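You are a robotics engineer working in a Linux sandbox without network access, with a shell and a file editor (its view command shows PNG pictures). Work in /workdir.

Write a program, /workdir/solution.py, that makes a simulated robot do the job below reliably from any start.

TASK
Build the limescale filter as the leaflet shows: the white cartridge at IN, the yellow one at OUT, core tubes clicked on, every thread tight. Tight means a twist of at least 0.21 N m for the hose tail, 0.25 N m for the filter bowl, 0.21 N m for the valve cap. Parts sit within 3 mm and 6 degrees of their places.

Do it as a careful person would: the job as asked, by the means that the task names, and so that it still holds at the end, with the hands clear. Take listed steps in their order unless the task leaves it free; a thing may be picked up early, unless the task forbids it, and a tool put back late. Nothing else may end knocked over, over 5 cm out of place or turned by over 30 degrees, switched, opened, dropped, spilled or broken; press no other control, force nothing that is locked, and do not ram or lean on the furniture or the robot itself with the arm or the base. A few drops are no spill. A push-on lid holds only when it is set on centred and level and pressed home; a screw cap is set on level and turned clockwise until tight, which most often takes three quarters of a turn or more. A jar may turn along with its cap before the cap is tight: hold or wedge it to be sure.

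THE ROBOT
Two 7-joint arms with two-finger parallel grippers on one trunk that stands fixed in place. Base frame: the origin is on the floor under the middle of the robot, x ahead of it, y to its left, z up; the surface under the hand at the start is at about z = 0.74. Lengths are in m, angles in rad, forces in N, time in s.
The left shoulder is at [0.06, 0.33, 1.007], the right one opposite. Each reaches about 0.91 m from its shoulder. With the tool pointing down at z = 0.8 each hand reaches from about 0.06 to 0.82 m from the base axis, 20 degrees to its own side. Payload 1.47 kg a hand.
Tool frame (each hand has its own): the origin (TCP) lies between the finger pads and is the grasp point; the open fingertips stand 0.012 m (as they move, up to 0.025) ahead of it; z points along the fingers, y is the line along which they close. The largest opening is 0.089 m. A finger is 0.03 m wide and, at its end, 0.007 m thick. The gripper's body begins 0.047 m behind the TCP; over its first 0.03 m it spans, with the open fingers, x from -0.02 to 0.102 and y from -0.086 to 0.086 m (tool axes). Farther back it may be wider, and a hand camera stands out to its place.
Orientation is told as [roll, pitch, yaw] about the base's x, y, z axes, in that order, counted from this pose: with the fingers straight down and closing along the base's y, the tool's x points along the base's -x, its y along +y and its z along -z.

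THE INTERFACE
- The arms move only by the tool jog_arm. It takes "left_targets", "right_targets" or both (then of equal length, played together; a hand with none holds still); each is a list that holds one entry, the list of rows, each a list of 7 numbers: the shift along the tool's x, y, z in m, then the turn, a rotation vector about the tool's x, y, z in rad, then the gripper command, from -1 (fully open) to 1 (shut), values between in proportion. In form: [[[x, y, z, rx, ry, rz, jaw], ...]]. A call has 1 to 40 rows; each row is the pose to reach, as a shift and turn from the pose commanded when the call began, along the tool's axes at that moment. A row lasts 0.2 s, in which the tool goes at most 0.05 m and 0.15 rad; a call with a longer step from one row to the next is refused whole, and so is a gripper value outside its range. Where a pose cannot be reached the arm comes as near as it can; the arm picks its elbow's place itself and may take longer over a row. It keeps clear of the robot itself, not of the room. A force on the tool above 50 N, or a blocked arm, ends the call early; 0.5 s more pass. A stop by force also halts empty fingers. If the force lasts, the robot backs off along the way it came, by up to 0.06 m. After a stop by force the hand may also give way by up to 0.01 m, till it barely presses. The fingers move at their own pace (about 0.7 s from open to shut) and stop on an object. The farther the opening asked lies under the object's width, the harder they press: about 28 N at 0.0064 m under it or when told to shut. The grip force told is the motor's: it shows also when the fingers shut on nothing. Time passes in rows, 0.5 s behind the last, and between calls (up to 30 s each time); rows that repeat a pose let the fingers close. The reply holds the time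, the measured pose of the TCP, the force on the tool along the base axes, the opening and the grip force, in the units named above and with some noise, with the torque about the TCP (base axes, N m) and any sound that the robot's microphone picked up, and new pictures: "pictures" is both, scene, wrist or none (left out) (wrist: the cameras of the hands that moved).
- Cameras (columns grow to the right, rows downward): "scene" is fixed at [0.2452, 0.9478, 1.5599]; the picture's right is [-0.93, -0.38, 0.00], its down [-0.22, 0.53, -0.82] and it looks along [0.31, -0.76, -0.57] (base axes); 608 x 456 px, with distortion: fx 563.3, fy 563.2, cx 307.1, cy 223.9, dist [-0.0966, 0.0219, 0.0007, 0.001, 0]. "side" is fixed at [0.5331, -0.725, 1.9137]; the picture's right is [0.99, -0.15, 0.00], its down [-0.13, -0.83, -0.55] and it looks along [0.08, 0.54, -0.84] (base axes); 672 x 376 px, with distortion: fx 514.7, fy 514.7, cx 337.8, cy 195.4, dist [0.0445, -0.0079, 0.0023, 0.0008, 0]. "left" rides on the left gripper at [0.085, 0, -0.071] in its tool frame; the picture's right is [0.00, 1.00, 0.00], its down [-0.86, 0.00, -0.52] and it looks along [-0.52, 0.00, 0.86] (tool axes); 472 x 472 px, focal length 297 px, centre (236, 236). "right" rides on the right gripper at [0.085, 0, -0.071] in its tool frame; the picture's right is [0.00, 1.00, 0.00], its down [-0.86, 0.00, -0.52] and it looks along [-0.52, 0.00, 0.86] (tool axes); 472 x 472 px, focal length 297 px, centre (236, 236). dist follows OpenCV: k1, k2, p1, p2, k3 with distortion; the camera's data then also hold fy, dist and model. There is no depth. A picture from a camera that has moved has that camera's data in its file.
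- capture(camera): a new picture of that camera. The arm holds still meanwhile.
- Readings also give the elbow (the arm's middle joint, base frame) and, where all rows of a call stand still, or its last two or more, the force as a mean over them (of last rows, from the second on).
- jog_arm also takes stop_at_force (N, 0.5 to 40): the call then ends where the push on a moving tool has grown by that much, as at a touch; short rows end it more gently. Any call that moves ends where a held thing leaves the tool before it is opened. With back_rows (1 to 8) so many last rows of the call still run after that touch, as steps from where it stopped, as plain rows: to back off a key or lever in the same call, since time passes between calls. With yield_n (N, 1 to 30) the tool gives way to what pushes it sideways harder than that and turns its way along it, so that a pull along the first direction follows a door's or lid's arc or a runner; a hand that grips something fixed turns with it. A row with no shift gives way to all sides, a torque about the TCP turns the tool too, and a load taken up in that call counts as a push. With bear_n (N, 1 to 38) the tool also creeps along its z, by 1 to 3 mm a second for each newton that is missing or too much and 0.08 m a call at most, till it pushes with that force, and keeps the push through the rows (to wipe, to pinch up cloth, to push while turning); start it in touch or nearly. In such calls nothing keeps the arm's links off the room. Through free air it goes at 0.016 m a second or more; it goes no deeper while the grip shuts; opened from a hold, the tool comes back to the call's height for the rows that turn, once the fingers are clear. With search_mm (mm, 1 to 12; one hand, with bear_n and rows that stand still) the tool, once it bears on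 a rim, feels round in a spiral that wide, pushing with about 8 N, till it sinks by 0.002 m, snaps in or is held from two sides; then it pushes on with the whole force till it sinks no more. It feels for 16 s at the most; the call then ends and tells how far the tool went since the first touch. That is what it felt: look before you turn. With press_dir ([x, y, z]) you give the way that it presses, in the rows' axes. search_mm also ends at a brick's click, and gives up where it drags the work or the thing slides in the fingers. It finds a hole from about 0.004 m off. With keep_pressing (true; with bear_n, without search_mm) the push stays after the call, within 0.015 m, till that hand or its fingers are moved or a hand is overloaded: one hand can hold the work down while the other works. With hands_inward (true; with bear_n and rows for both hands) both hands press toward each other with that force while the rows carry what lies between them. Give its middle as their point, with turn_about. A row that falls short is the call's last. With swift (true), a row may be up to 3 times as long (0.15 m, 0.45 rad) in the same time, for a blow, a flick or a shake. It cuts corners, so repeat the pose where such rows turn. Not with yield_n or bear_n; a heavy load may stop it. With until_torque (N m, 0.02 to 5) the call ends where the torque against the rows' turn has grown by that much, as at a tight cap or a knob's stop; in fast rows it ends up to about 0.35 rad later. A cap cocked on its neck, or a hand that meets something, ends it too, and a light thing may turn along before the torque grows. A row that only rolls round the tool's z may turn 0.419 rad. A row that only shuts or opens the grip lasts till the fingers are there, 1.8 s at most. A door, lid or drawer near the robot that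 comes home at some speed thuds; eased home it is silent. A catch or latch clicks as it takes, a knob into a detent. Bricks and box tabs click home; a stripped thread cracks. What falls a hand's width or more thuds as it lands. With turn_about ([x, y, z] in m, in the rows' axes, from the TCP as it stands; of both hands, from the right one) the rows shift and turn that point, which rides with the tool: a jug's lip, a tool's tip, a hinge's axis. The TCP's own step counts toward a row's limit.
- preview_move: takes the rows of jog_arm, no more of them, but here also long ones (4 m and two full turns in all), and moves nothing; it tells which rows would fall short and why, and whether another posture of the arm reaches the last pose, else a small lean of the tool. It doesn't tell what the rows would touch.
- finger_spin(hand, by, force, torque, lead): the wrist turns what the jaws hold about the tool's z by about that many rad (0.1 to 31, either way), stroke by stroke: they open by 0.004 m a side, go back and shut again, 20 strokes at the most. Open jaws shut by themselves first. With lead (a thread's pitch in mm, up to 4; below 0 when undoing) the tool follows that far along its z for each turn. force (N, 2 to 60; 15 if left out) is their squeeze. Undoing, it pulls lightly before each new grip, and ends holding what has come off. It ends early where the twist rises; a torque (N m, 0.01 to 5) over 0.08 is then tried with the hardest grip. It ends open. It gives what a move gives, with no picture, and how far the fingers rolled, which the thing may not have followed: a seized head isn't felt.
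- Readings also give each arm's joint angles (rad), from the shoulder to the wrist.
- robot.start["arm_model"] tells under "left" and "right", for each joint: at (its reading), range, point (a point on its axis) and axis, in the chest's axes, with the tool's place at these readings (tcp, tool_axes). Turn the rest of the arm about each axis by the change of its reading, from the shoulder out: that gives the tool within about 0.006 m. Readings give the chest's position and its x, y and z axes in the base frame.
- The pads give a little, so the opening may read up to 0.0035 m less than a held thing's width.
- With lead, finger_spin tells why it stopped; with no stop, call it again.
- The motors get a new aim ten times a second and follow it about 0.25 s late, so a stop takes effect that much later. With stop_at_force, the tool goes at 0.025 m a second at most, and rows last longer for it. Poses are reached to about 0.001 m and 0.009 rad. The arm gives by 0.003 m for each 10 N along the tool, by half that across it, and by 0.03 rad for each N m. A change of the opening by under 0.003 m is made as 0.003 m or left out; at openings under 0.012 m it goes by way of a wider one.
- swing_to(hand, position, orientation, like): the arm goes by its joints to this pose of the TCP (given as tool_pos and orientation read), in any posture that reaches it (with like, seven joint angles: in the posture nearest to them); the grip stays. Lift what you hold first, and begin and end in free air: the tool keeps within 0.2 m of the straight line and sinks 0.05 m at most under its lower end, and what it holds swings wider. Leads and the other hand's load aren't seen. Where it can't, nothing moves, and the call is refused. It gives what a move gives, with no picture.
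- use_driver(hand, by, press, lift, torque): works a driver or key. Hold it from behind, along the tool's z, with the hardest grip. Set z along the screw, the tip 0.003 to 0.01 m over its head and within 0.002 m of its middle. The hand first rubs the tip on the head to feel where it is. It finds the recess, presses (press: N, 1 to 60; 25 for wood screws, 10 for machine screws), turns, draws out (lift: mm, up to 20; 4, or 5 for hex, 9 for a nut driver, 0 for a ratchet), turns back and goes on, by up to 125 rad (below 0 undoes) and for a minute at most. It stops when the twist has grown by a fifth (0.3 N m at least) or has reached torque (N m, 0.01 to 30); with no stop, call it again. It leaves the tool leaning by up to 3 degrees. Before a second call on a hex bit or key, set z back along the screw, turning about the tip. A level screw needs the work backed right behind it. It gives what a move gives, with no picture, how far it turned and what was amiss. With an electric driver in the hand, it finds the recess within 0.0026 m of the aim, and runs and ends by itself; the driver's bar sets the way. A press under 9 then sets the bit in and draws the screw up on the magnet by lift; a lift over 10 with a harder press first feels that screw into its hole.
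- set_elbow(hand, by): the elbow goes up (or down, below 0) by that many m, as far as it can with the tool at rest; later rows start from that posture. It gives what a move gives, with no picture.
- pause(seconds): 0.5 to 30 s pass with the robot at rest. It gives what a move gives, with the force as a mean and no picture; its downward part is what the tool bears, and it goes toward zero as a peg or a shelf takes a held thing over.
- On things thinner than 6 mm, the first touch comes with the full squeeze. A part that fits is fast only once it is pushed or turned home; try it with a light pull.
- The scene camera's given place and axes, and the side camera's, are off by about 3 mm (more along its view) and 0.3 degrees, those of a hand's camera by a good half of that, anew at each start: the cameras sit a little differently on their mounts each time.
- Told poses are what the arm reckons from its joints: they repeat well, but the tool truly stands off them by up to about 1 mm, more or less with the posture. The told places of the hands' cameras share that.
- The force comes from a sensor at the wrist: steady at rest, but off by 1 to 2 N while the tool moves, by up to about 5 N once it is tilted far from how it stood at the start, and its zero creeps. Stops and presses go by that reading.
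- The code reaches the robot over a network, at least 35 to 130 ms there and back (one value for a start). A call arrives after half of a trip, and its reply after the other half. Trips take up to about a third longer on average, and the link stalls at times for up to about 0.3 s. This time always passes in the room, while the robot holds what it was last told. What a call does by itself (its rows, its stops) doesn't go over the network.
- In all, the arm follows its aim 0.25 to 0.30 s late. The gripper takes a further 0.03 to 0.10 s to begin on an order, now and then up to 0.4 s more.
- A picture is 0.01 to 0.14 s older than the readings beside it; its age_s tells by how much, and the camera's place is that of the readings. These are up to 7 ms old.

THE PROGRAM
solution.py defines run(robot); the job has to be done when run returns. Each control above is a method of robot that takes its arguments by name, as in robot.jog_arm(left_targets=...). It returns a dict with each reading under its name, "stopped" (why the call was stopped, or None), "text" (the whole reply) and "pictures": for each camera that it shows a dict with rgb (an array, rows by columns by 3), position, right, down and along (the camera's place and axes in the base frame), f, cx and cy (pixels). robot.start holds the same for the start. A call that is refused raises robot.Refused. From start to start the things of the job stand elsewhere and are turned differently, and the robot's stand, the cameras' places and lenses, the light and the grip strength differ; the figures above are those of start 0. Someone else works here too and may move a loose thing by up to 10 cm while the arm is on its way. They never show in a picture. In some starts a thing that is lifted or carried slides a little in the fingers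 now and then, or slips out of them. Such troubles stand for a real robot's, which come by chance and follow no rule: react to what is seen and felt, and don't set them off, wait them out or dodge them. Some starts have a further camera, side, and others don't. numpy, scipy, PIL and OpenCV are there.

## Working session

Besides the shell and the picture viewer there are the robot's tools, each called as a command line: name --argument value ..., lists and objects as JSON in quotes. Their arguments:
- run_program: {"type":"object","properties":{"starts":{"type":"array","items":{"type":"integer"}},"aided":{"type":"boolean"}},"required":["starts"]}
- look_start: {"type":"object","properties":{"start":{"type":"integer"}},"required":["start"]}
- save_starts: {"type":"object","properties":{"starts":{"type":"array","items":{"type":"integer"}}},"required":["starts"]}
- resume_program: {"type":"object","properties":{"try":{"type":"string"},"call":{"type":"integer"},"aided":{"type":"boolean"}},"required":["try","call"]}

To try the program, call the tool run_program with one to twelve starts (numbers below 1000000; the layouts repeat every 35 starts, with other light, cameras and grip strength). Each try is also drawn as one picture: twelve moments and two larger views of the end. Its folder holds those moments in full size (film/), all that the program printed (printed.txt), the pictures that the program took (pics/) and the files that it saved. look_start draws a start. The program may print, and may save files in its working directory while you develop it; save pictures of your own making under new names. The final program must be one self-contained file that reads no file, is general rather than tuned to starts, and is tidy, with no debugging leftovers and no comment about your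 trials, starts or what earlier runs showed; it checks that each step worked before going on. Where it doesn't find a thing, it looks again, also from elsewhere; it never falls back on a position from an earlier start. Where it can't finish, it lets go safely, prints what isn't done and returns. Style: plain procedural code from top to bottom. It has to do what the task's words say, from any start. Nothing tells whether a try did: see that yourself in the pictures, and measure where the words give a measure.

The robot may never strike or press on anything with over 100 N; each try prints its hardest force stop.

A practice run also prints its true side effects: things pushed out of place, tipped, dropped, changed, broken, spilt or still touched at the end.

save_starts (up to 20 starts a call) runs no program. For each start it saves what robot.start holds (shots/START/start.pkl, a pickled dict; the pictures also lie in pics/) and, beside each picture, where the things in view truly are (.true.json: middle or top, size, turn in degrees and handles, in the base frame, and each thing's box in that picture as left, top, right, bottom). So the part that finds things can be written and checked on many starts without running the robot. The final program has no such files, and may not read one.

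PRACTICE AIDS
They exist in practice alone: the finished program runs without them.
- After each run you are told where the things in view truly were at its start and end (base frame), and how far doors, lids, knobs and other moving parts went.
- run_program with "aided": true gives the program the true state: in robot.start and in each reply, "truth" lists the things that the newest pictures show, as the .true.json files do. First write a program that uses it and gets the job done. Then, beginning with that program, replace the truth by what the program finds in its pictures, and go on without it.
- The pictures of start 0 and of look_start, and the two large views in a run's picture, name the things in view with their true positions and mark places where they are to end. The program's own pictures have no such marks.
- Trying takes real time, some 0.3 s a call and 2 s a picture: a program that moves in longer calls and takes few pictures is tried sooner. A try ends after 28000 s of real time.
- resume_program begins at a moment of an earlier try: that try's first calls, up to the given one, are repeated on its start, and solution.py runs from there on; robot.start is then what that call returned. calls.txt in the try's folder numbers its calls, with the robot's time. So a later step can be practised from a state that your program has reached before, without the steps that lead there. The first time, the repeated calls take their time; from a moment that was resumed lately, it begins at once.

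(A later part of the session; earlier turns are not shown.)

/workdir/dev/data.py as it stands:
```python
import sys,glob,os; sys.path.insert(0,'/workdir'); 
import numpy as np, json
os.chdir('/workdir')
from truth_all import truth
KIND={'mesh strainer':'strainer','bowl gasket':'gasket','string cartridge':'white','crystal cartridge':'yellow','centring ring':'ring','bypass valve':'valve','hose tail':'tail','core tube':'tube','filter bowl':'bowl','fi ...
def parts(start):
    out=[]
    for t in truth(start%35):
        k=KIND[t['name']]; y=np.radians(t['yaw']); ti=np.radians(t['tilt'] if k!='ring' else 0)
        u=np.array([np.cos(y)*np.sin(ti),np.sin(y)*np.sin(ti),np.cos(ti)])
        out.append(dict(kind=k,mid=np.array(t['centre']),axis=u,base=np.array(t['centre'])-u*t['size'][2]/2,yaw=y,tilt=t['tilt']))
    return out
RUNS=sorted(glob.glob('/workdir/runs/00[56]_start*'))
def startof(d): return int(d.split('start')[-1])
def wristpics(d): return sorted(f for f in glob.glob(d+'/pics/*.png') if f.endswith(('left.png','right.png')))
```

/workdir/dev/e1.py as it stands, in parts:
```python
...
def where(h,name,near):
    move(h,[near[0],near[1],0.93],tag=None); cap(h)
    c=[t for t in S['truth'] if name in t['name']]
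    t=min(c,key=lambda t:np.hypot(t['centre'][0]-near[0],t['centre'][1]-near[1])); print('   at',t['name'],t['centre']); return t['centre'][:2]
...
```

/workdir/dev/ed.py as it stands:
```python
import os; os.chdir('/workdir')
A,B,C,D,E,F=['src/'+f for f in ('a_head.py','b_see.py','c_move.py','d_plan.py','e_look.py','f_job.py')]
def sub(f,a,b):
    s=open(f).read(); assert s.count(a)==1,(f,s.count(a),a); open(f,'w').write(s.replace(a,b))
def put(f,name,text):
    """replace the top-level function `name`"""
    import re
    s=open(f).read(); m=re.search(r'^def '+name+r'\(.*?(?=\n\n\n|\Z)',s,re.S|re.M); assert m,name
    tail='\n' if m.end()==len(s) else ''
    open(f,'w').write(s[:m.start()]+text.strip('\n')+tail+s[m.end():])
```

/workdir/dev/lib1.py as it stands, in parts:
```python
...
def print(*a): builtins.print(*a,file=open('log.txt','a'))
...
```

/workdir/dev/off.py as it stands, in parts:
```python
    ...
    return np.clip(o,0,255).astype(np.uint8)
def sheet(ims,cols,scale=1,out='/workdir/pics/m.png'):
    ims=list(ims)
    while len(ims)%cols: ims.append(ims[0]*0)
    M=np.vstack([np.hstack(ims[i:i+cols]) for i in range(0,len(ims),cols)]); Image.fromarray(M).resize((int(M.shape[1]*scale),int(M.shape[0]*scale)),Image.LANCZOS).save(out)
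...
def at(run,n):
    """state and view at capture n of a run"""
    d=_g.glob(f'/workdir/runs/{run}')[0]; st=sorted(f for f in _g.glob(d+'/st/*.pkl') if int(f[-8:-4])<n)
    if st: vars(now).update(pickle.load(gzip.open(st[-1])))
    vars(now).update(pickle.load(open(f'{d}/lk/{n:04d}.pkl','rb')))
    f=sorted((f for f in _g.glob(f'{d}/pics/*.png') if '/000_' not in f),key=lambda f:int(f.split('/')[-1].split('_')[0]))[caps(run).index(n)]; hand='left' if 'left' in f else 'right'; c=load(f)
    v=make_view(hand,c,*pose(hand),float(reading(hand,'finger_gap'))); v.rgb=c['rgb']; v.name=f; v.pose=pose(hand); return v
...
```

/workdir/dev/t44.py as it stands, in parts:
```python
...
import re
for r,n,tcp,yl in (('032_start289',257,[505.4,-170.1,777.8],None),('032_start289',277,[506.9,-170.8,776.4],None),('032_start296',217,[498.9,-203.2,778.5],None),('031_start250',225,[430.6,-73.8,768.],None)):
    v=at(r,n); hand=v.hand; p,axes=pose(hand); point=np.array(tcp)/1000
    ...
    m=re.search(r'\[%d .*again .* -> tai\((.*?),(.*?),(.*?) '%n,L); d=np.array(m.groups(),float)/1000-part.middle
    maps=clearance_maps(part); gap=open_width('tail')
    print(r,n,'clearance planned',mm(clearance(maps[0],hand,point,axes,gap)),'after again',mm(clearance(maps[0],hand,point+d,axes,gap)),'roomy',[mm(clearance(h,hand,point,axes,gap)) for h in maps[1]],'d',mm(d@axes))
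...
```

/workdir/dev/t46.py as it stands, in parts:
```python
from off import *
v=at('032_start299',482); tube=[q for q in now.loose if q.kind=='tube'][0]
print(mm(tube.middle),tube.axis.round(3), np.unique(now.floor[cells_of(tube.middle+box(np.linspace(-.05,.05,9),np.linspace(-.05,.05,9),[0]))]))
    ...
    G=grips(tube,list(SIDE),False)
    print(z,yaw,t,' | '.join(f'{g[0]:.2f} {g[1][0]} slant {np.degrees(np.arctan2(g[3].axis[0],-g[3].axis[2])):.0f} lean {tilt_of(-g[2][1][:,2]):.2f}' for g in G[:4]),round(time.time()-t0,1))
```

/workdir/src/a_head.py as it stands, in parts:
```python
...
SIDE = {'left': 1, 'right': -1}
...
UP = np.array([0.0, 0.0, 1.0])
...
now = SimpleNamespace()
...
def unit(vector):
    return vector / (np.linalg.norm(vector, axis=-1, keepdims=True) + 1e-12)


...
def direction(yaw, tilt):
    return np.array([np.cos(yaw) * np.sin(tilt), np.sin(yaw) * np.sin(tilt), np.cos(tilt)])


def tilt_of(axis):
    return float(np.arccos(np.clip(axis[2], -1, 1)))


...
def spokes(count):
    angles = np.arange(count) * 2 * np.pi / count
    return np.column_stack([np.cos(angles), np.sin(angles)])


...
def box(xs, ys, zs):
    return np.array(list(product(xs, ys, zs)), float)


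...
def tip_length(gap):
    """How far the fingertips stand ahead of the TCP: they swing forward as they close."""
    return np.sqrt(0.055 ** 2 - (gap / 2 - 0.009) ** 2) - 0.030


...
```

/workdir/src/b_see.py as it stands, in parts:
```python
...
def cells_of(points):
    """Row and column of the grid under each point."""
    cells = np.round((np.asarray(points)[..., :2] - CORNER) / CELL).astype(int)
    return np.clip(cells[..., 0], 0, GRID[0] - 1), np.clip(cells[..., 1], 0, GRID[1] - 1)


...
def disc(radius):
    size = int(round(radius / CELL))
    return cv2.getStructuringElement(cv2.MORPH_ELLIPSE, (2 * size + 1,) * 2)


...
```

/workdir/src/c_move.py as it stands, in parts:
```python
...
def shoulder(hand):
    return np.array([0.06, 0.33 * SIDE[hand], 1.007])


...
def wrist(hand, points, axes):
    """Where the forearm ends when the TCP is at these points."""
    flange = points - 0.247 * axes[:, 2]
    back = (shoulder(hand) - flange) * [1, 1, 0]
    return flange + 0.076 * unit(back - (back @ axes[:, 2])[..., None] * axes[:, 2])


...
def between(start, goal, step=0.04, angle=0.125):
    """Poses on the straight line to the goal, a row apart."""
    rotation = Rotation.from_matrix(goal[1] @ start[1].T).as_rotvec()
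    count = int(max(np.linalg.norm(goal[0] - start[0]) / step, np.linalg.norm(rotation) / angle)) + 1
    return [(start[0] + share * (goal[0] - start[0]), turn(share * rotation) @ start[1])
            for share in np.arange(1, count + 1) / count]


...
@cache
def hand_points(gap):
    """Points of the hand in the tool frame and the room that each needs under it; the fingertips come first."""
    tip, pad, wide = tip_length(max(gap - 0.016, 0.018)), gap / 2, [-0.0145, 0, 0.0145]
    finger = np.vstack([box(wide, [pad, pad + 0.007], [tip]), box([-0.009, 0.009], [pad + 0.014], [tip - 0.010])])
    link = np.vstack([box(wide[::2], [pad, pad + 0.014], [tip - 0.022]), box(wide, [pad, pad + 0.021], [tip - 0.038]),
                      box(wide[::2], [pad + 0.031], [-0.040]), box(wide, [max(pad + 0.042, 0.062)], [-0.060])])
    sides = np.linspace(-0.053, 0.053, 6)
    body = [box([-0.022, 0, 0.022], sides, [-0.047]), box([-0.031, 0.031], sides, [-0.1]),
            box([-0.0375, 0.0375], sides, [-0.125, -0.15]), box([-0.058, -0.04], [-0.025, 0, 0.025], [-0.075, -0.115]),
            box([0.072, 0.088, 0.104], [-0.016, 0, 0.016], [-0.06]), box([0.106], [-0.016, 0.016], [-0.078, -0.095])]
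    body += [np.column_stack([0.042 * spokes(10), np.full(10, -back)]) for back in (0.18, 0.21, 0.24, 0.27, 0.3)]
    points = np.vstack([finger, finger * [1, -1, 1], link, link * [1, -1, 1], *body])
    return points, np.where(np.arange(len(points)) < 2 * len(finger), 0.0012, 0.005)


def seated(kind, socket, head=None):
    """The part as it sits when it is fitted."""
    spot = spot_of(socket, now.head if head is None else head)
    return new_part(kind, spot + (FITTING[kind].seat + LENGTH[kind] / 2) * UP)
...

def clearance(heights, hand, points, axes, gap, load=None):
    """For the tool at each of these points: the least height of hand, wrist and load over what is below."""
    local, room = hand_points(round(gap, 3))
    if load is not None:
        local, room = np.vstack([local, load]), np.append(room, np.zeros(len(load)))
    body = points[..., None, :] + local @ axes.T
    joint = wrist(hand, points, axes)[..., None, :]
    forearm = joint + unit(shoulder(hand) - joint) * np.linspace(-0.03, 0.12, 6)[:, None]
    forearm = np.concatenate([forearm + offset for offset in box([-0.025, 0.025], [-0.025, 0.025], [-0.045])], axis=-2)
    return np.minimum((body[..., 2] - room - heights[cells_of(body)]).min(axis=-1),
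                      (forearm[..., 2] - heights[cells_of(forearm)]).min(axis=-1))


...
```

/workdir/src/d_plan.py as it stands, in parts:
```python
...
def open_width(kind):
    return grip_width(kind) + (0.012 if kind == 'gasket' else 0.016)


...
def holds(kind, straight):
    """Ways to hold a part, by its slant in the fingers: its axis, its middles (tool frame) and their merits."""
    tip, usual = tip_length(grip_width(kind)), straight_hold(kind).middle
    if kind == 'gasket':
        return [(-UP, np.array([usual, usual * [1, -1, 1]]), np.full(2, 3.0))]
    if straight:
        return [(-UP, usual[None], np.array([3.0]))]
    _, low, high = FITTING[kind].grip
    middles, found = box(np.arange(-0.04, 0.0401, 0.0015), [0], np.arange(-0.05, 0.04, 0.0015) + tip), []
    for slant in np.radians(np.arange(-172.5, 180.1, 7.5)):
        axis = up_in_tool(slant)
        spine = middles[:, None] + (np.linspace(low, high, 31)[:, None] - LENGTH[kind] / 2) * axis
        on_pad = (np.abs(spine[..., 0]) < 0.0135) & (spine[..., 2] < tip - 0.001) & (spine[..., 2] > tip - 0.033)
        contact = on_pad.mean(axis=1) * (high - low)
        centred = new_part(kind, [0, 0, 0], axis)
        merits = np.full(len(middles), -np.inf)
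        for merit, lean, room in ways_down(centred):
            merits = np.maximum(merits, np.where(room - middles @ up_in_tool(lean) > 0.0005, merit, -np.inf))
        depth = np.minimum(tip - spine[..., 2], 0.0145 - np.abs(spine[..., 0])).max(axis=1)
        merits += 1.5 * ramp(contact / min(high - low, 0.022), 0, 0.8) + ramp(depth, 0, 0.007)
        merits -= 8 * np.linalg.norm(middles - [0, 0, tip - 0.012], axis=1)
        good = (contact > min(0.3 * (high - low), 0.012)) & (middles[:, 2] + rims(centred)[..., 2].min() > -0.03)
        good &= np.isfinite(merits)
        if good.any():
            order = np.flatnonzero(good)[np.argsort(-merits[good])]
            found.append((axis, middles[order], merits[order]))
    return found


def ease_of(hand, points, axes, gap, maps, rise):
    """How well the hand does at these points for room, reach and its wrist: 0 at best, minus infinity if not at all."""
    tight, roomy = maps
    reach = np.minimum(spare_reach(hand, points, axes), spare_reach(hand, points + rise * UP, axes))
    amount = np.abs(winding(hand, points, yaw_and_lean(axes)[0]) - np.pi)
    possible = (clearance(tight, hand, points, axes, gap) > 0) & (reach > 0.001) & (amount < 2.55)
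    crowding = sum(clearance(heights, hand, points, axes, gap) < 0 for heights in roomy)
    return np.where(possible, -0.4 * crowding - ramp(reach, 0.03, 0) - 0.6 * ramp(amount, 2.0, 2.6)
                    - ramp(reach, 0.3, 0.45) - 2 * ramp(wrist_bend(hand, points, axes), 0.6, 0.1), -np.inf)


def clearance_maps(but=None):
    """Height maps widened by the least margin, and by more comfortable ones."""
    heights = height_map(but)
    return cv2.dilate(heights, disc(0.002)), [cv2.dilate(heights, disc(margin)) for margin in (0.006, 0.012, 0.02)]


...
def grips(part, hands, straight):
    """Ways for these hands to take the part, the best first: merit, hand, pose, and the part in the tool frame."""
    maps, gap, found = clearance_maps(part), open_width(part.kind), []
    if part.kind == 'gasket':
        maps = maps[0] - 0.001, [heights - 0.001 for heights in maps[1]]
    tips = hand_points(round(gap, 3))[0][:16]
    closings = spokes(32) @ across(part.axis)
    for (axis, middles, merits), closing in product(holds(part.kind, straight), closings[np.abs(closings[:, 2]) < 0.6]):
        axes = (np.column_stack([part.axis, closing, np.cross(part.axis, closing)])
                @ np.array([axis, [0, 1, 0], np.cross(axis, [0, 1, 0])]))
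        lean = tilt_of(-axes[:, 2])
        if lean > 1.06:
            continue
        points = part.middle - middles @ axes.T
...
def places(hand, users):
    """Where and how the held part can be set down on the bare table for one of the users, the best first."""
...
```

```bash
cd /workdir; cp -r src /tmp/src_before_e54; cat > dev/e54.py <<'EOF'
from ed import *
# dense hand model
put(C,'hand_points','''
def hand_points(gap):
    """Points all over the hand in the tool frame and the room that each needs under it; the fingertips come first."""
    tip, pad = tip_length(max(gap - 0.016, 0.018)), gap / 2
    tips = np.vstack([box([-0.0145, 0, 0.0145], [pad, pad + 0.007], [tip]),
                      box([-0.009, 0.009], [pad + 0.014], [tip - 0.010])])
    finger = skin(*[(-0.0145, 0.0145, pad, outer, z) for outer, z in (
        (pad + 0.007, tip - 0.011), (pad + 0.014, tip - 0.022), (pad + 0.021, tip - 0.038), (pad + 0.031, -0.04),
        (max(pad + 0.042, 0.062), -0.06))])
    body = skin(*[(-half, half, -0.053, 0.053, z)
                  for half, z in ((0.022, -0.047), (0.031, -0.1), (0.0375, -0.125), (0.0375, -0.15))])
    motor = skin((-0.058, -0.03, -0.025, 0.025, -0.075), (-0.058, -0.03, -0.025, 0.025, -0.115))
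    camera = skin((0.072, 0.104, -0.016, 0.016, -0.06), (0.072, 0.106, -0.016, 0.016, -0.085),
                  (0.03, 0.106, -0.016, 0.016, -0.095))
    flange = [np.column_stack([0.042 * spokes(22), np.full(22, z)]) for z in np.linspace(-0.175, -0.3, 11)]
    points = np.vstack([tips, tips * [1, -1, 1], finger, finger * [1, -1, 1], body, motor, camera, *flange])
    return points, np.where(np.arange(len(points)) < 2 * len(tips), 0.0012, 0.005)
''')
sub(C,'''@cache
def hand_points''','''def skin(*sections):
    """Points on a solid through these rectangles (x from, to, y from, to, z), too close for a tube to pass between."""
    def spaced(start, end):
        return np.linspace(start, end, int(np.abs(np.subtract(end, start)).max() / 0.0126) + 2)

    layers = []
    for x0, x1, y0, y1, z in np.vstack([sections[0], *(spaced(*pair)[1:] for pair in zip(sections, sections[1:]))]):
        layer = box(spaced(x0, x1), spaced(y0, y1), [z])
        layers.append(layer[np.isin(layer[:, 0], (x0, x1)) | np.isin(layer[:, 1], (y0, y1))] if layers else layer)
    return np.vstack(layers)


@cache
def hand_points''')
put(C,'clearance','''
def clearance(heights, hand, points, axes, gap, load=None):
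    """For each height map and the tool at each point: the least height of hand, wrist and load over what is below."""
    local, room = hand_points(round(gap, 3))
    if load is not None:
        local, room = np.vstack([local, load]), np.append(room, np.zeros(len(load)))
    joint = wrist(hand, points, axes)[..., None, :]
    forearm = joint + unit(shoulder(hand) - joint) * np.linspace(-0.03, 0.12, 6)[:, None]
    body = np.concatenate([points[..., None, :] + local @ axes.T - room[:, None] * UP,
                           *(forearm + offset for offset in box([-0.025, 0.025], [-0.025, 0.025], [-0.045]))], axis=-2)
    return (body[..., 2] - heights[(..., *cells_of(body))]).min(axis=-1)
''')
sub(D,'''    tight, roomy = maps
    reach''','''    clear = clearance(maps, hand, points, axes, gap) > 0
    reach''')
sub(D,'''    possible = (clearance(tight, hand, points, axes, gap) > 0) & (reach > 0.001) & (amount < 2.55)
    crowding = sum(clearance(heights, hand, points, axes, gap) < 0 for heights in roomy)
''','''    possible, crowding = clear[0] & (reach > 0.001) & (amount < 2.55), (~clear).sum(axis=0)
''')
sub(D,'''    return cv2.dilate(heights, disc(0.002)), [cv2.dilate(heights, disc(margin)) for margin in (0.006, 0.012, 0.02)]
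''','''    return np.array([cv2.dilate(heights, disc(margin)) for margin in (0.002, 0.006, 0.012, 0.02)])
''')
sub(D,'''    maps, gap, found = clearance_maps(part), open_width(part.kind), []
    if part.kind == 'gasket':
        maps = maps[0] - 0.001, [heights - 0.001 for heights in maps[1]]
''','''    maps, gap, found = clearance_maps(part) - 0.001 * (part.kind == 'gasket'), open_width(part.kind), []
''')
sub(D,"contact > min(0.3 * (high - low), 0.012)","contact > min(0.3 * (high - low), 0.007)")
EOF
cd dev; python3 e54.py; cat > t48.py <<'EOF'
from off import *
P,room=hand_points(0.047); print(len(P))
import pickle
v=at('032_start289',257); tail=min((q for q in now.loose if q.kind=='tail'),key=lambda q:abs(q.middle[1]+0.17))
def show(G): return ' | '.join(f'{g[0]:.2f} {g[1][0]} slant {np.degrees(np.arctan2(g[3].axis[0],-g[3].axis[2])):.0f} lean {tilt_of(-g[2][1][:,2]):.2f}' for g in G[:4])
for i in range(2):
    t0=time.time(); G=grips(tail,list(SIDE),False); print(show(G),round(time.time()-t0,1))
now.held['left']=G[0][3]; t0=time.time(); Q=places('left',['left']); print(len(Q),round(time.time()-t0,1))
v=at('032_start299',482); tube=[q for q in now.loose if q.kind=='tube'][0]
for z in (0.746,0.7465,0.747):
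  for yaw,t in ((-135,90),(45,90),(90,90),(0,90),(180,90),(-90,90),(135,90),(-45,90)):
    tube.middle[2]=z; tube.axis=direction(np.radians(yaw),np.radians(t)); t0=time.time()
    G=grips(tube,list(SIDE),False)
    print(z,yaw,t,show(G),round(time.time()-t0,1))
import matplotlib; matplotlib.use('Agg'); import matplotlib.pyplot as plt
f,a=plt.subplots(1,2,figsize=(10,7)); a[0].plot(P[:,0],-P[:,2],'.'); a[1].plot(P[:,1],-P[:,2],'.'); [x.set_aspect('equal') for x in a]; plt.savefig('/workdir/pics/m.png')
EOF
python3 t48.py
```

```text
946
2.17 l slant 105 lean 0.24 | 2.10 r slant 105 lean 0.24 | 2.06 l slant 112 lean 0.37 | 1.94 l slant 82 lean 0.25 1.2
2.17 l slant 105 lean 0.24 | 2.10 r slant 105 lean 0.24 | 2.06 l slant 112 lean 0.37 | 1.94 l slant 82 lean 0.25 1.0
32 0.9
0.746 -135 90 1.93 l slant -90 lean 0.00 | 1.93 r slant -90 lean 0.00 | 1.93 l slant 90 lean 0.00 | 1.90 l slant -98 lean 0.13 0.4
0.746 45 90 3.48 l slant 60 lean 0.52 | 3.48 r slant 60 lean 0.52 | 3.46 l slant -30 lean 1.05 | 1.93 l slant -90 lean 0.00 0.2
0.746 90 90 3.48 r slant 60 lean 0.52 | 3.12 r slant -30 lean 1.05 | 2.28 l slant 60 lean 0.52 | 1.93 l slant -90 lean 0.00 0.2
0.746 0 90 3.48 l slant 60 lean 0.52 | 3.48 r slant 60 lean 0.52 | 3.07 r slant -30 lean 1.05 | 3.06 l slant -30 lean 1.05 0.3
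0.746 180 90 2.10 r slant 60 lean 0.52 | 2.00 l slant 60 lean 0.52 | 1.53 l slant -90 lean 0.00 | 1.53 r slant -90 lean 0.00 0.3
0.746 -90 90 1.93 r slant -90 lean 0.00 | 1.93 l slant 90 lean 0.00 | 1.90 r slant -98 lean 0.13 | 1.90 r slant -82 lean 0.13 0.2
0.746 135 90 3.48 r slant 60 lean 0.52 | 3.46 r slant -30 lean 1.05 | 1.93 l slant -90 lean 0.00 | 1.93 r slant -90 lean 0.00 0.3
0.746 -45 90 1.93 r slant -90 lean 0.00 | 1.93 l slant 90 lean 0.00 | 1.93 r slant 90 lean 0.00 | 1.90 r slant -98 lean 0.13 0.3
0.7465 -135 90 2.16 l slant -90 lean 0.00 | 2.16 r slant -90 lean 0.00 | 2.16 l slant 90 lean 0.00 | 1.96 l slant 98 lean 0.13 0.3
0.7465 45 90 3.59 l slant 60 lean 0.52 | 3.59 r slant 60 lean 0.52 | 3.49 l slant -30 lean 1.05 | 3.47 l slant -60 lean 0.52 0.3
0.7465 90 90 3.59 r slant 60 lean 0.52 | 3.38 r slant 53 lean 0.65 | 3.12 r slant -30 lean 1.05 | 3.10 r slant -38 lean 0.92 0.3
0.7465 0 90 3.58 l slant 60 lean 0.52 | 3.58 r slant 60 lean 0.52 | 3.38 l slant 53 lean 0.65 | 3.38 r slant 53 lean 0.65 0.3
0.7465 180 90 2.40 r slant -60 lean 0.52 | 2.31 l slant -60 lean 0.52 | 2.21 r slant 60 lean 0.52 | 2.11 l slant 60 lean 0.52 0.3
0.7465 -90 90 2.16 r slant -90 lean 0.00 | 2.16 l slant 90 lean 0.00 | 1.96 r slant -82 lean 0.13 | 1.96 l slant 98 lean 0.13 0.3
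0.7465 135 90 3.59 r slant 60 lean 0.52 | 3.49 r slant -30 lean 1.05 | 3.47 r slant -60 lean 0.52 | 3.43 r slant -38 lean 0.92 0.3
0.7465 -45 90 2.16 r slant -90 lean 0.00 | 2.16 l slant 90 lean 0.00 | 2.16 r slant 90 lean 0.00 | 1.96 l slant 98 lean 0.13 0.3
0.747 -135 90 2.16 l slant -90 lean 0.00 | 2.16 r slant -90 lean 0.00 | 2.16 l slant 90 lean 0.00 | 1.96 l slant 98 lean 0.13 0.3
0.747 45 90 3.77 l slant 60 lean 0.52 | 3.77 r slant 60 lean 0.52 | 3.63 l slant -30 lean 1.05 | 3.55 l slant -60 lean 0.52 0.3
0.747 90 90 3.77 r slant 60 lean 0.52 | 3.53 r slant 53 lean 0.65 | 3.20 r slant -45 lean 0.79 | 3.20 r slant -30 lean 1.05 0.3
0.747 0 90 3.77 l slant 60 lean 0.52 | 3.77 r slant 60 lean 0.52 | 3.53 l slant 53 lean 0.65 | 3.53 r slant 53 lean 0.65 0.3
0.747 180 90 2.50 r slant -60 lean 0.52 | 2.41 l slant -60 lean 0.52 | 2.40 r slant 60 lean 0.52 | 2.30 l slant 60 lean 0.52 0.3
0.747 -90 90 2.16 r slant -90 lean 0.00 | 2.16 l slant 90 lean 0.00 | 1.96 r slant -82 lean 0.13 | 1.96 l slant 98 lean 0.13 0.3
0.747 135 90 3.77 r slant 60 lean 0.52 | 3.63 r slant -30 lean 1.05 | 3.55 r slant -60 lean 0.52 | 3.55 r slant -45 lean 0.79 0.3
0.747 -45 90 2.16 r slant -90 lean 0.00 | 2.16 l slant 90 lean 0.00 | 2.16 r slant 90 lean 0.00 | 1.96 l slant 98 lean 0.13 0.3Traceback (most recent call last):
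  File "/workdir/dev/t48.py", line 15, in <module>
    import matplotlib; matplotlib.use('Agg'); import matplotlib.pyplot as plt
    ^^^^^^^^^^^^^^^^^
ModuleNotFoundError: No module named 'matplotlib'
```

```bash
cd /workdir; wc -l src/*.py; cat dev/options.json; cat src/a_head.py; cat src/c_move.py
```

```text
  198 src/a_head.py
  599 src/b_see.py
  332 src/c_move.py
  192 src/d_plan.py
  234 src/e_look.py
  517 src/f_job.py
 2072 total
{"troubles":20,"real":14000}
"""Builds the limescale filter as its leaflet shows.

The hand cameras find the head and the parts by colour and outline. Parts that lie, lean or are out of
reach are first stood up on the bare table. Then each is set on the head in the leaflet's order, and
each step is checked by sight and by feel. Units are m, rad, N and N m, in the robot's base frame.
"""
from collections import namedtuple
from contextlib import suppress
from functools import cache
from itertools import product
from types import SimpleNamespace

import cv2
import numpy as np
from scipy import ndimage
from scipy.spatial.transform import Rotation

# ---------------------------------------------------------------- the work

TABLE, MAT, BLOCK = 0.740, 0.747, 0.781  # heights of the table, the mat and the head's top
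STICKS = 0.008  # the gaskets lie ready on sticks of this height

# Each part as stacked cylinders: radius, bottom, top, colour. The first one is the easiest to see.
SHAPE = {
    'valve': [(0.0059, 0, 0.024, 'red')],
    'strainer': [(0.008, 0.018, 0.023, 'warm'), (0.0077, 0, 0.018, 'grey')],
    'cap': [(0.014, 0, 0.025, 'white')],
    'tail': [(0.0156, 0, 0.0244, 'warm'), (0.0059, 0.0244, 0.049, 'warm')],
    'gasket': [(0.028, 0, 0.004, 'red')],
    'tube': [(0.007, 0, 0.075, 'white')],
    'white cartridge': [(0.0173, 0, 0.064, 'white')],
    'yellow cartridge': [(0.0173, 0, 0.064, 'warm')],
    'ring': [(0.020, 0, 0.012, 'green')],
    'bowl': [(0.026, 0.014, 0.079, 'glass'), (0.0275, 0, 0.014, 'blue')],
}
# The radius of the opening at the foot and at the top.
BORES = {'cap': (0.0105, 0), 'tail': (0.0128, 0.004), 'gasket': (0.02245, 0.02245), 'tube': (0.0035, 0),
         'white cartridge': (0.0073, 0.0073), 'yellow cartridge': (0.0073, 0.0073), 'ring': (0.00745, 0.00745)}
EITHER_WAY_UP = ('valve', 'gasket', 'white cartridge', 'yellow cartridge', 'ring')
LENGTH = {kind: max(solid[2] for solid in shape) for kind, shape in SHAPE.items()}
RADIUS = {kind: max(solid[0] for solid in shape) for kind, shape in SHAPE.items()}

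# The head's sockets, with x from IN to OUT: x, y, outer radius, inner radius, height of the rim.
SOCKET = {
    'IN port': (-0.1176, 0, 0.0124, 0.00824, 0.792),
    'OUT port': (0.1176, 0, 0.0124, 0.00824, 0.792),
    'valve port': (0, -0.0298, 0.01025, 0.00635, 0.792),
    'IN neck': (-0.0519, 0, 0.0218, 0.018, 0.7965),
    'OUT neck': (0.0519, 0, 0.0218, 0.018, 0.7965),
}
BLOCK_SIDES = (-0.137, 0.137, -0.0455, 0.0375)
PLATE_SIDES = (-0.145, 0.145, -0.058, 0.050)

# How each part is fitted.
#   grip: the radius at which the pads hold it, and from where to where along it
#   tips: how high the fingertips are above its foot in the straight grip
#   gates: the heights at which its foot has to be lined up on the way down
#   stop, seat: the height of its foot where it first comes to rest, and in the end
#   rights_itself: the lean from which it safely drops onto its foot
Fitting = namedtuple('Fitting', 'grip tips gates stop seat rights_itself')
FITTING = {
    'valve': Fitting((0.0059, 0.001, 0.023), 0.014, [0.792], BLOCK, BLOCK, 0.21),
    'strainer': Fitting((0.008, 0.001, 0.023), 0.014, [0.792], BLOCK, BLOCK, 0.28),
    'cap': Fitting((0.014, 0.001, 0.024), 0.007, [0.805], 0.7875, 0.782, 0.35),
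    'tail': Fitting((0.0156, 0.001, 0.024), 0.007, [0.804], 0.7875, 0.782, 0.42),
    'gasket': Fitting(None, 0.0012, [0.800], 0.7965, BLOCK, 0),
    'tube': Fitting((0.007, 0.002, 0.073), 0.045, [0.7935], 0.7825, BLOCK, 0),
    'white cartridge': Fitting((0.0173, 0.002, 0.062), 0.036, [0.856], BLOCK, BLOCK, 0.07),
    'yellow cartridge': Fitting((0.0173, 0.002, 0.062), 0.036, [0.856], BLOCK, BLOCK, 0.07),
    'ring': Fitting((0.020, 0.001, 0.011), 0.002, [0.856], 0.845, 0.845, 0.35),
    'bowl': Fitting((0.026, 0.018, 0.076), 0.045, [0.857, 0.7965], 0.794, 0.785, 0.14),
}

# Threads: the pitch in mm, and the twist that the task calls tight.
THREAD = {'cap': (1.8, 0.21), 'tail': (1.8, 0.21), 'bowl': (3.0, 0.25)}

# The leaflet's steps.
STEPS = [
    ('valve', 'valve port'), ('strainer', 'IN port'), ('strainer', 'OUT port'),
    ('cap', 'valve port'), ('tail', 'IN port'), ('tail', 'OUT port'),
    ('gasket', 'IN neck'), ('gasket', 'OUT neck'), ('tube', 'IN neck'), ('tube', 'OUT neck'),
    ('white cartridge', 'IN neck'), ('yellow cartridge', 'OUT neck'),
    ('ring', 'IN neck'), ('ring', 'OUT neck'), ('bowl', 'IN neck'), ('bowl', 'OUT neck'),
]

# ---------------------------------------------------------------- the robot

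SIDE = {'left': 1, 'right': -1}
WIDEST = 0.089
CAMERA = np.array([0.085, 0, -0.071])  # in the tool frame
LOOKING_OUT, LOOKING_BACK = 0.3, 2.6  # how far the last joint is wound when the camera looks that way
UP = np.array([0.0, 0.0, 1.0])
FINGERS_DOWN = np.diag([-1.0, 1.0, -1.0])

# The top view in which things are searched for and the way is planned: corner, cell size, cells.
CORNER, CELL, GRID = np.array([0.2, -0.62]), 0.002, (380, 680)

# What the program knows: the robot's last reply, its cameras, and where things are.
now = SimpleNamespace()


class Trouble(Exception):
    """A step did not go as it should."""


# ---------------------------------------------------------------- geometry


def unit(vector):
    return vector / (np.linalg.norm(vector, axis=-1, keepdims=True) + 1e-12)


def turn(rotation_vector):
    return cv2.Rodrigues(np.asarray(rotation_vector, float))[0]


def ramp(value, low, high):
    return np.clip((value - low) / (high - low), 0, 1)


def direction(yaw, tilt):
    return np.array([np.cos(yaw) * np.sin(tilt), np.sin(yaw) * np.sin(tilt), np.cos(tilt)])


def tilt_of(axis):
    return float(np.arccos(np.clip(axis[2], -1, 1)))


def across(axis):
    """Two unit vectors square to the axis and to each other; the first is level."""
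    x, y, z = axis
    level = np.hypot(x, y)
    c, s = (x / level, y / level) if level > 1e-6 else (1.0, 0.0)
    return np.array([[-s, c, 0.0], [-z * c, -z * s, level]])


def spokes(count):
    angles = np.arange(count) * 2 * np.pi / count
    return np.column_stack([np.cos(angles), np.sin(angles)])


SPOKES = spokes(16)


def new_part(kind, middle, axis=UP):
    """A part by its middle and the direction from its foot to its top."""
    return SimpleNamespace(kind=kind, middle=np.array(middle, float), axis=unit(np.array(axis, float)))


def foot_of(part):
    return part.middle - part.axis * LENGTH[part.kind] / 2


def rims(part):
    """The points of both rims of each of the part's cylinders."""
    around, foot = SPOKES @ across(part.axis), foot_of(part)
    return np.array([np.vstack([foot + low * part.axis + radius * around, foot + high * part.axis + radius * around])
                     for radius, low, high, _ in SHAPE[part.kind]])


def on_head(points, head):
    """Takes points from the head's own frame to the base frame. A head is x, y and yaw."""
    return np.asarray(points, float) @ turn(head[2] * UP).T + [head[0], head[1], 0]


def spot_of(socket, head):
    """The point on the floor under a socket."""
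    return on_head([*SOCKET[socket][:2], 0], head)


def box(xs, ys, zs):
    return np.array(list(product(xs, ys, zs)), float)


def head_solids(head):
    """The head as convex solids, each a set of points."""
    solids = [box(PLATE_SIDES[:2], PLATE_SIDES[2:], [MAT, MAT + 0.002]),
              box(BLOCK_SIDES[:2], BLOCK_SIDES[2:], [MAT, BLOCK])]
    for x, y, radius, _, top in SOCKET.values():
        solids.append(np.array([[x + radius * c, y + radius * s, z] for c, s in SPOKES for z in (BLOCK, top)]))
    return [on_head(solid, head) for solid in solids]


def tip_length(gap):
    """How far the fingertips stand ahead of the TCP: they swing forward as they close."""
    return np.sqrt(0.055 ** 2 - (gap / 2 - 0.009) ** 2) - 0.030


def finger_solids(gap):
    """Both fingers and their links in the tool frame, as convex solids."""
    tip, pad = tip_length(gap), gap / 2
    finger = np.vstack([box([-0.0145, 0.0145], [pad, pad + 0.007], [tip, tip - 0.040]),
                        box([-0.009, 0.009], [pad + 0.014], [tip - 0.010, tip - 0.040])])
    link = np.vstack([box([-0.014, 0.014], [pad, pad + 0.021], [tip - 0.038]),
                      box([-0.014, 0.014], [0.012, max(pad + 0.042, 0.062)], [-0.060])])
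    return [solid * [1, side, 1] for solid in (finger, link) for side in (1, -1)]


# ---------------------------------------------------------------- moving the arms


def command(name, **arguments):
    try:
        now.reply = getattr(now.robot, name)(**arguments)
    except now.robot.Refused as refusal:
        raise Trouble(f'{name} was refused: {refusal}') from refusal
    now.clicked |= 'snap' in now.reply['text']
    return now.reply


def reading(hand, name):
    return np.array(now.reply[f'{hand}_{name}'], float)


def pose(hand):
    """The TCP's place and the tool's axes."""
    orientation = Rotation.from_euler('xyz', reading(hand, 'orientation'))
    return reading(hand, 'tool_pos'), orientation.as_matrix() @ FINGERS_DOWN


def shoulder(hand):
    return np.array([0.06, 0.33 * SIDE[hand], 1.007])


def bearing(hand, point):
    """The direction from the shoulder to the point, seen from above."""
    offset = point - shoulder(hand)
    return np.arctan2(offset[..., 1], offset[..., 0])


def tool_axes(yaw, lean=(0, 0)):
    """The tool with its fingers down, turned by yaw and then leant about a level axis."""
    return turn([*lean, 0]) @ turn(yaw * UP) @ FINGERS_DOWN


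def yaw_and_lean(axes):
    lean = unit(np.cross(axes[:, 2], UP)) * tilt_of(-axes[:, 2])
    level = turn(-lean) @ axes @ FINGERS_DOWN
    return np.arctan2(level[1, 0], level[0, 0]), lean[:2]


def winding(hand, point, yaw):
    """How far the last joint is wound from its stop, where the camera faces the shoulder."""
    return (SIDE[hand] * (yaw - bearing(hand, point))) % (2 * np.pi)


def wound(hand, point, amount):
    """The upright tool at this point with its last joint wound by that much."""
    return np.array(point, float), tool_axes(bearing(hand, np.array(point)) + SIDE[hand] * amount)


def wrist(hand, points, axes):
    """Where the forearm ends when the TCP is at these points."""
    flange = points - 0.247 * axes[:, 2]
    back = (shoulder(hand) - flange) * [1, 1, 0]
    return flange + 0.076 * unit(back - (back @ axes[:, 2])[..., None] * axes[:, 2])


def spare_reach(hand, points, axes=FINGERS_DOWN):
    return 0.649 - np.linalg.norm(wrist(hand, points, axes) - shoulder(hand), axis=-1)


def wrist_bend(hand, points, axes):
    """How far the fingers point inward of the forearm's line, from 1 down to 0, where the wrist may flip over."""
    arm = wrist(hand, points, axes) - shoulder(hand)
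    span, upper, lower = np.linalg.norm(arm, axis=-1), 0.298, 0.351
    slope = np.arcsin(-arm[..., 2] / span) - 0.22
    slope += np.arccos(np.clip((lower ** 2 + span ** 2 - upper ** 2) / (2 * lower * span), -1, 1))
    return -np.sin(slope) * (unit(arm * [1, 1, 0]) @ axes[:, 2]) - np.cos(slope) * axes[2, 2]


def rows_for(hand, poses):
    """The poses as shifts and turns from the tool's present pose, with the gripper's command."""
    (point, axes), rows, last = pose(hand), [], np.zeros(3)
    jaw = np.clip(1 - 2 * now.opening[hand] / WIDEST, -1, 1)
    for to_point, to_axes in poses:
        rotation = Rotation.from_matrix(axes.T @ to_axes).as_rotvec()
        last = min(rotation, rotation - 2 * np.pi * unit(rotation), key=lambda option: np.linalg.norm(option - last))
        rows.append(np.hstack([axes.T @ (to_point - point), last, jaw]).tolist())
    return rows


def jog(rows, **options):
    """Plays each hand's rows; tells whether the call was stopped early."""
    stopped = command('jog_arm', **{f'{hand}_targets': [rows[hand]] for hand in rows}, **options)['stopped']
    if stopped and 'left the tool' in stopped:
        raise Trouble('the part slipped out of the fingers')
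    return bool(stopped)


def between(start, goal, step=0.04, angle=0.125):
    """Poses on the straight line to the goal, a row apart."""
    rotation = Rotation.from_matrix(goal[1] @ start[1].T).as_rotvec()
    count = int(max(np.linalg.norm(goal[0] - start[0]) / step, np.linalg.norm(rotation) / angle)) + 1
    return [(start[0] + share * (goal[0] - start[0]), turn(share * rotation) @ start[1])
            for share in np.arange(1, count + 1) / count]


def follow(paths):
    """Takes each hand along its poses through free air."""
    for first in range(0, max(map(len, paths.values())), 22):
        last = min(first + 22, max(map(len, paths.values())))
        pieces = {hand: [path[min(row, len(path) - 1)] for row in range(first, last)] for hand, path in paths.items()}
        if jog({hand: rows_for(hand, piece) for hand, piece in pieces.items()}):
            raise Trouble(f'the arm was stopped: {now.reply["stopped"]}')
        for hand, piece in pieces.items():
            if np.abs(rows_for(hand, piece[-1:])[0][:6] / np.repeat([0.006, 0.04], 3)).max() > 1:
                raise Trouble(f'the {hand} hand did not get where it was sent')


def shift(hand, offset, step=0.04):
    point, axes = pose(hand)
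    follow({hand: between((point, axes), (point + offset, axes), step)})


def nudge(hand, error, tolerance):
    """Shifts the hand until the offset that error() gives is small on the level."""
    trace = [mm(error())]  #D
    for gain in 1, 0.7, 0.6, 0.5:
        if np.linalg.norm(error() * [1, 1, 0.3]) > tolerance:
            shift(hand, gain * error())
            trace.append(mm(error()))  #D
    log('   nudge', *trace) if len(trace) > 3 else None  #D


def feel(hand, offset, force):
    """Moves slowly by the offset; tells whether something stopped the hand."""
    point, axes = pose(hand)
    step = max(0.003, np.linalg.norm(offset) / 20)
    return jog({hand: rows_for(hand, between((point, axes), (point + offset, axes), step))}, stop_at_force=force)


def stay(hand, rows, **options):
    return jog({hand: rows_for(hand, [pose(hand)] * rows)}, **options)


def set_opening(hand, opening):
    """Moves the fingers; returns the gap that they come to."""
    now.opening[hand] = min(opening, WIDEST)
    stay(hand, 2)
    return float(reading(hand, 'finger_gap'))


def look(hand):
    picture = now.robot.capture(camera=hand)['pictures'][hand]
    return make_view(hand, picture, *pose(hand), float(reading(hand, 'finger_gap')))


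# ---------------------------------------------------------------- keeping clear


def skin(*sections):
    """Points on a solid through these rectangles (x from, to, y from, to, z), too close for a tube to pass between."""
    def spaced(start, end):
        return np.linspace(start, end, int(np.abs(np.subtract(end, start)).max() / 0.0126) + 2)

    layers = []
    for x0, x1, y0, y1, z in np.vstack([sections[0], *(spaced(*pair)[1:] for pair in zip(sections, sections[1:]))]):
        layer = box(spaced(x0, x1), spaced(y0, y1), [z])
        layers.append(layer[np.isin(layer[:, 0], (x0, x1)) | np.isin(layer[:, 1], (y0, y1))] if layers else layer)
    return np.vstack(layers)


@cache
def hand_points(gap):
    """Points all over the hand in the tool frame and the room that each needs under it; the fingertips come first."""
    tip, pad = tip_length(max(gap - 0.016, 0.018)), gap / 2
    tips = np.vstack([box([-0.0145, 0, 0.0145], [pad, pad + 0.007], [tip]),
                      box([-0.009, 0.009], [pad + 0.014], [tip - 0.010])])
    finger = skin(*[(-0.0145, 0.0145, pad, outer, z) for outer, z in (
        (pad + 0.007, tip - 0.011), (pad + 0.014, tip - 0.022), (pad + 0.021, tip - 0.038), (pad + 0.031, -0.04),
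        (max(pad + 0.042, 0.062), -0.06))])
    body = skin(*[(-half, half, -0.053, 0.053, z)
                  for half, z in ((0.022, -0.047), (0.031, -0.1), (0.0375, -0.125), (0.0375, -0.15))])
    motor = skin((-0.058, -0.03, -0.025, 0.025, -0.075), (-0.058, -0.03, -0.025, 0.025, -0.115))
    camera = skin((0.072, 0.104, -0.016, 0.016, -0.06), (0.072, 0.106, -0.016, 0.016, -0.085),
                  (0.03, 0.106, -0.016, 0.016, -0.095))
    flange = [np.column_stack([0.042 * spokes(22), np.full(22, z)]) for z in np.linspace(-0.175, -0.3, 11)]
    points = np.vstack([tips, tips * [1, -1, 1], finger, finger * [1, -1, 1], body, motor, camera, *flange])
    return points, np.where(np.arange(len(points)) < 2 * len(tips), 0.0012, 0.005)


def seated(kind, socket, head=None):
    """The part as it sits when it is fitted."""
    spot = spot_of(socket, now.head if head is None else head)
    return new_part(kind, spot + (FITTING[kind].seat + LENGTH[kind] / 2) * UP)


def surroundings(but=None):
    """The solids of the head and of all parts except one."""
    parts = [part for part in now.loose if part is not but] + [seated(*step) for step in now.fitted]
    return head_solids(now.head) + solids_of(parts)


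def height_map(but=None):
    """How high things rise over each cell of the grid."""
    heights = (now.floor + now.clutter).astype(np.float32)
    for solid in surroundings(but):
        top = np.zeros(GRID, np.float32)
        fill_grid(top, solid, float(solid[:, 2].max()))
        heights = np.maximum(heights, top)
    return heights


def clearance(heights, hand, points, axes, gap, load=None):
    """For each height map and the tool at each point: the least height of hand, wrist and load over what is below."""
    local, room = hand_points(round(gap, 3))
    if load is not None:
        local, room = np.vstack([local, load]), np.append(room, np.zeros(len(load)))
    joint = wrist(hand, points, axes)[..., None, :]
    forearm = joint + unit(shoulder(hand) - joint) * np.linspace(-0.03, 0.12, 6)[:, None]
    body = np.concatenate([points[..., None, :] + local @ axes.T - room[:, None] * UP,
                           *(forearm + offset for offset in box([-0.025, 0.025], [-0.025, 0.025], [-0.045]))], axis=-2)
    return (body[..., 2] - heights[(..., *cells_of(body))]).min(axis=-1)


def way(hand, start, goal):
    """Poses up, across and down to the goal, no higher than needed, without winding the wrist past its stop."""
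    (yaw, lean), (goal_yaw, goal_lean) = yaw_and_lean(start[1]), yaw_and_lean(goal[1])
    amount = winding(hand, start[0], yaw)
    amount += 2 * np.pi * np.round((reading(hand, 'joint angles')[6] + np.pi - amount) / (2 * np.pi))
    yaw, goal_yaw = (bearing(hand, point) + SIDE[hand] * value
                     for point, value in ((start[0], amount), (goal[0], winding(hand, goal[0], goal_yaw))))
    count = int(max(np.linalg.norm(goal[0] - start[0]) / 0.038,
                    np.hypot(goal_yaw - yaw, np.linalg.norm(goal_lean - lean)) / 0.115)) + 1
    poses = [(start[0] + share * (goal[0] - start[0]),
              tool_axes(yaw + share * (goal_yaw - yaw), lean + share * (goal_lean - lean)))
             for share in np.linspace(0, 1, 4 * count + 1)]
    heights = cv2.dilate(height_map(), disc(0.012))
    load = None if now.held[hand] is None else rims(now.held[hand]).reshape(-1, 3)
    gaps = float(reading(hand, 'finger_gap')), now.opening[hand] if load is None else 0.02
    needed = np.array([point[2] + max(0, 0.012 - min(clearance(heights, hand, point, axes, gap, load) for gap in gaps))
                       for point, axes in poses])
    if load is None and np.linalg.norm((goal[0] - start[0])[:2]) > 0.04:  # above any part, wherever it may stand by now
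        highest = [point[2] + 3 * spare_reach(hand, point, axes) for point, axes in poses]
        needed = np.maximum(needed, np.minimum(highest, 0.865))
    needed = ndimage.maximum_filter1d(needed, 9, mode='nearest')[::4]
    needed = np.minimum(np.maximum.accumulate(needed), np.maximum.accumulate(needed[::-1])[::-1])
    corners = [start] + [(np.append(point[:2], z), axes) for (point, axes), z in zip(poses[::4], needed)] + [goal]
    return [step for before, after in zip(corners, corners[1:]) for step in between(before, after, 0.045, 0.14)
            if np.abs(after[0] - before[0]).max() + np.abs(after[1] - before[1]).max() > 1e-4] or [goal]


def aloft(hand, heading):
    """A high pose in this direction from the shoulder, at which the upper arm leans a little forward."""
    return wound(hand, shoulder(hand) + 0.55 * direction(heading, np.pi / 2), 1.0)


def swing(hand, heading):
    """Swings the arm by its joints to its natural posture, high up in this direction; with a load it may refuse."""
    point, axes = aloft(hand, heading)
    before = reading(hand, 'joint angles')  #D
    with suppress(Trouble):
        command('swing_to', hand=hand, position=point.tolist(), orientation=[0.0, 0.0, float(yaw_and_lean(axes)[0])],
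                like=[-SIDE[hand] * float(heading), 0.3, 0, 1.6, 0, 1.25, 1.0 - np.pi])
    log('   swing', hand, before.round(2), reading(hand, 'joint angles').round(2), extra(now.reply))  #D


def lift(hand, height):
    """Raises the hand to this height, as far as the arm will go."""
    point, axes = pose(hand)
    if point[2] < height - 0.01:
        jog({hand: rows_for(hand, between((point, axes), (np.append(point[:2], height), axes), 0.025))})


def straighten(hand):
    """Frees the arm from any posture."""
    for _ in range(3):
        lift(hand, 0.97)
    swing(hand, bearing(hand, pose(hand)[0]))


def mend_posture(hand):
    """Undoes a flipped wrist, and raises an elbow that is askew before it winds the shoulder up by half a turn."""
    _, lean, twist, _, roll, bend, _ = reading(hand, 'joint angles')
    if bend < 0 and abs(roll) > np.pi / 2:
        straighten(hand)
    elif lean < 0.2 and 0.65 < abs(twist) < 1.7:
        before = reading(hand, 'joint angles')  #D
        command('set_elbow', hand=hand, by=0.1)
        log('   elbow', hand, before.round(2), reading(hand, 'joint angles').round(2))  #D


def park(hand, unwind=False):
    """Takes the hand to its side, where its arm can swing back to a natural posture."""
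    heading = 0.35 * SIDE[hand]
    if np.linalg.norm(pose(hand)[0] - aloft(hand, heading)[0]) > 0.02:
        mend_posture(hand)
        follow({hand: way(hand, pose(hand), aloft(hand, heading))})
    if unwind or abs(reading(hand, 'joint angles')[2]) > 1.5:
        swing(hand, heading)


def limber_up(hand):
    """Gives the arm a posture from which it can go anywhere."""
    if abs(reading(hand, 'joint angles')[2]) >= 1.7 and not now.held[hand]:
        park(hand)
    mend_posture(hand)


def make_way_for(hand):
    park('left' if hand == 'right' else 'right')
    limber_up(hand)


def travel(hand, goal):
    make_way_for(hand)
    follow({hand: way(hand, pose(hand), goal)})


def preview(hand, goals):
    """What the arm says to the usual way to the first pose, and from there to the others."""
    path = way(hand, pose(hand), goals[0])
    poses = path[::-(len(path) // 14 + 1)][::-1] + goals[1:]
    try:
        return now.robot.preview_move(**{f'{hand}_targets': [rows_for(hand, poses)]})['text']
    except now.robot.Refused:
        return 'it would fall short'


def reachable(hand, goals):
    """Whether the arm gets to these poses, if need be after unwinding its shoulder."""
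    make_way_for(hand)
    answer = preview(hand, goals)
    if 'joint 1' in answer and abs(reading(hand, 'joint angles')[2]) > 0.4 and not now.held[hand]:
        park(hand, unwind=True)
        answer = preview(hand, goals)
    return 'fall short' not in answer
```

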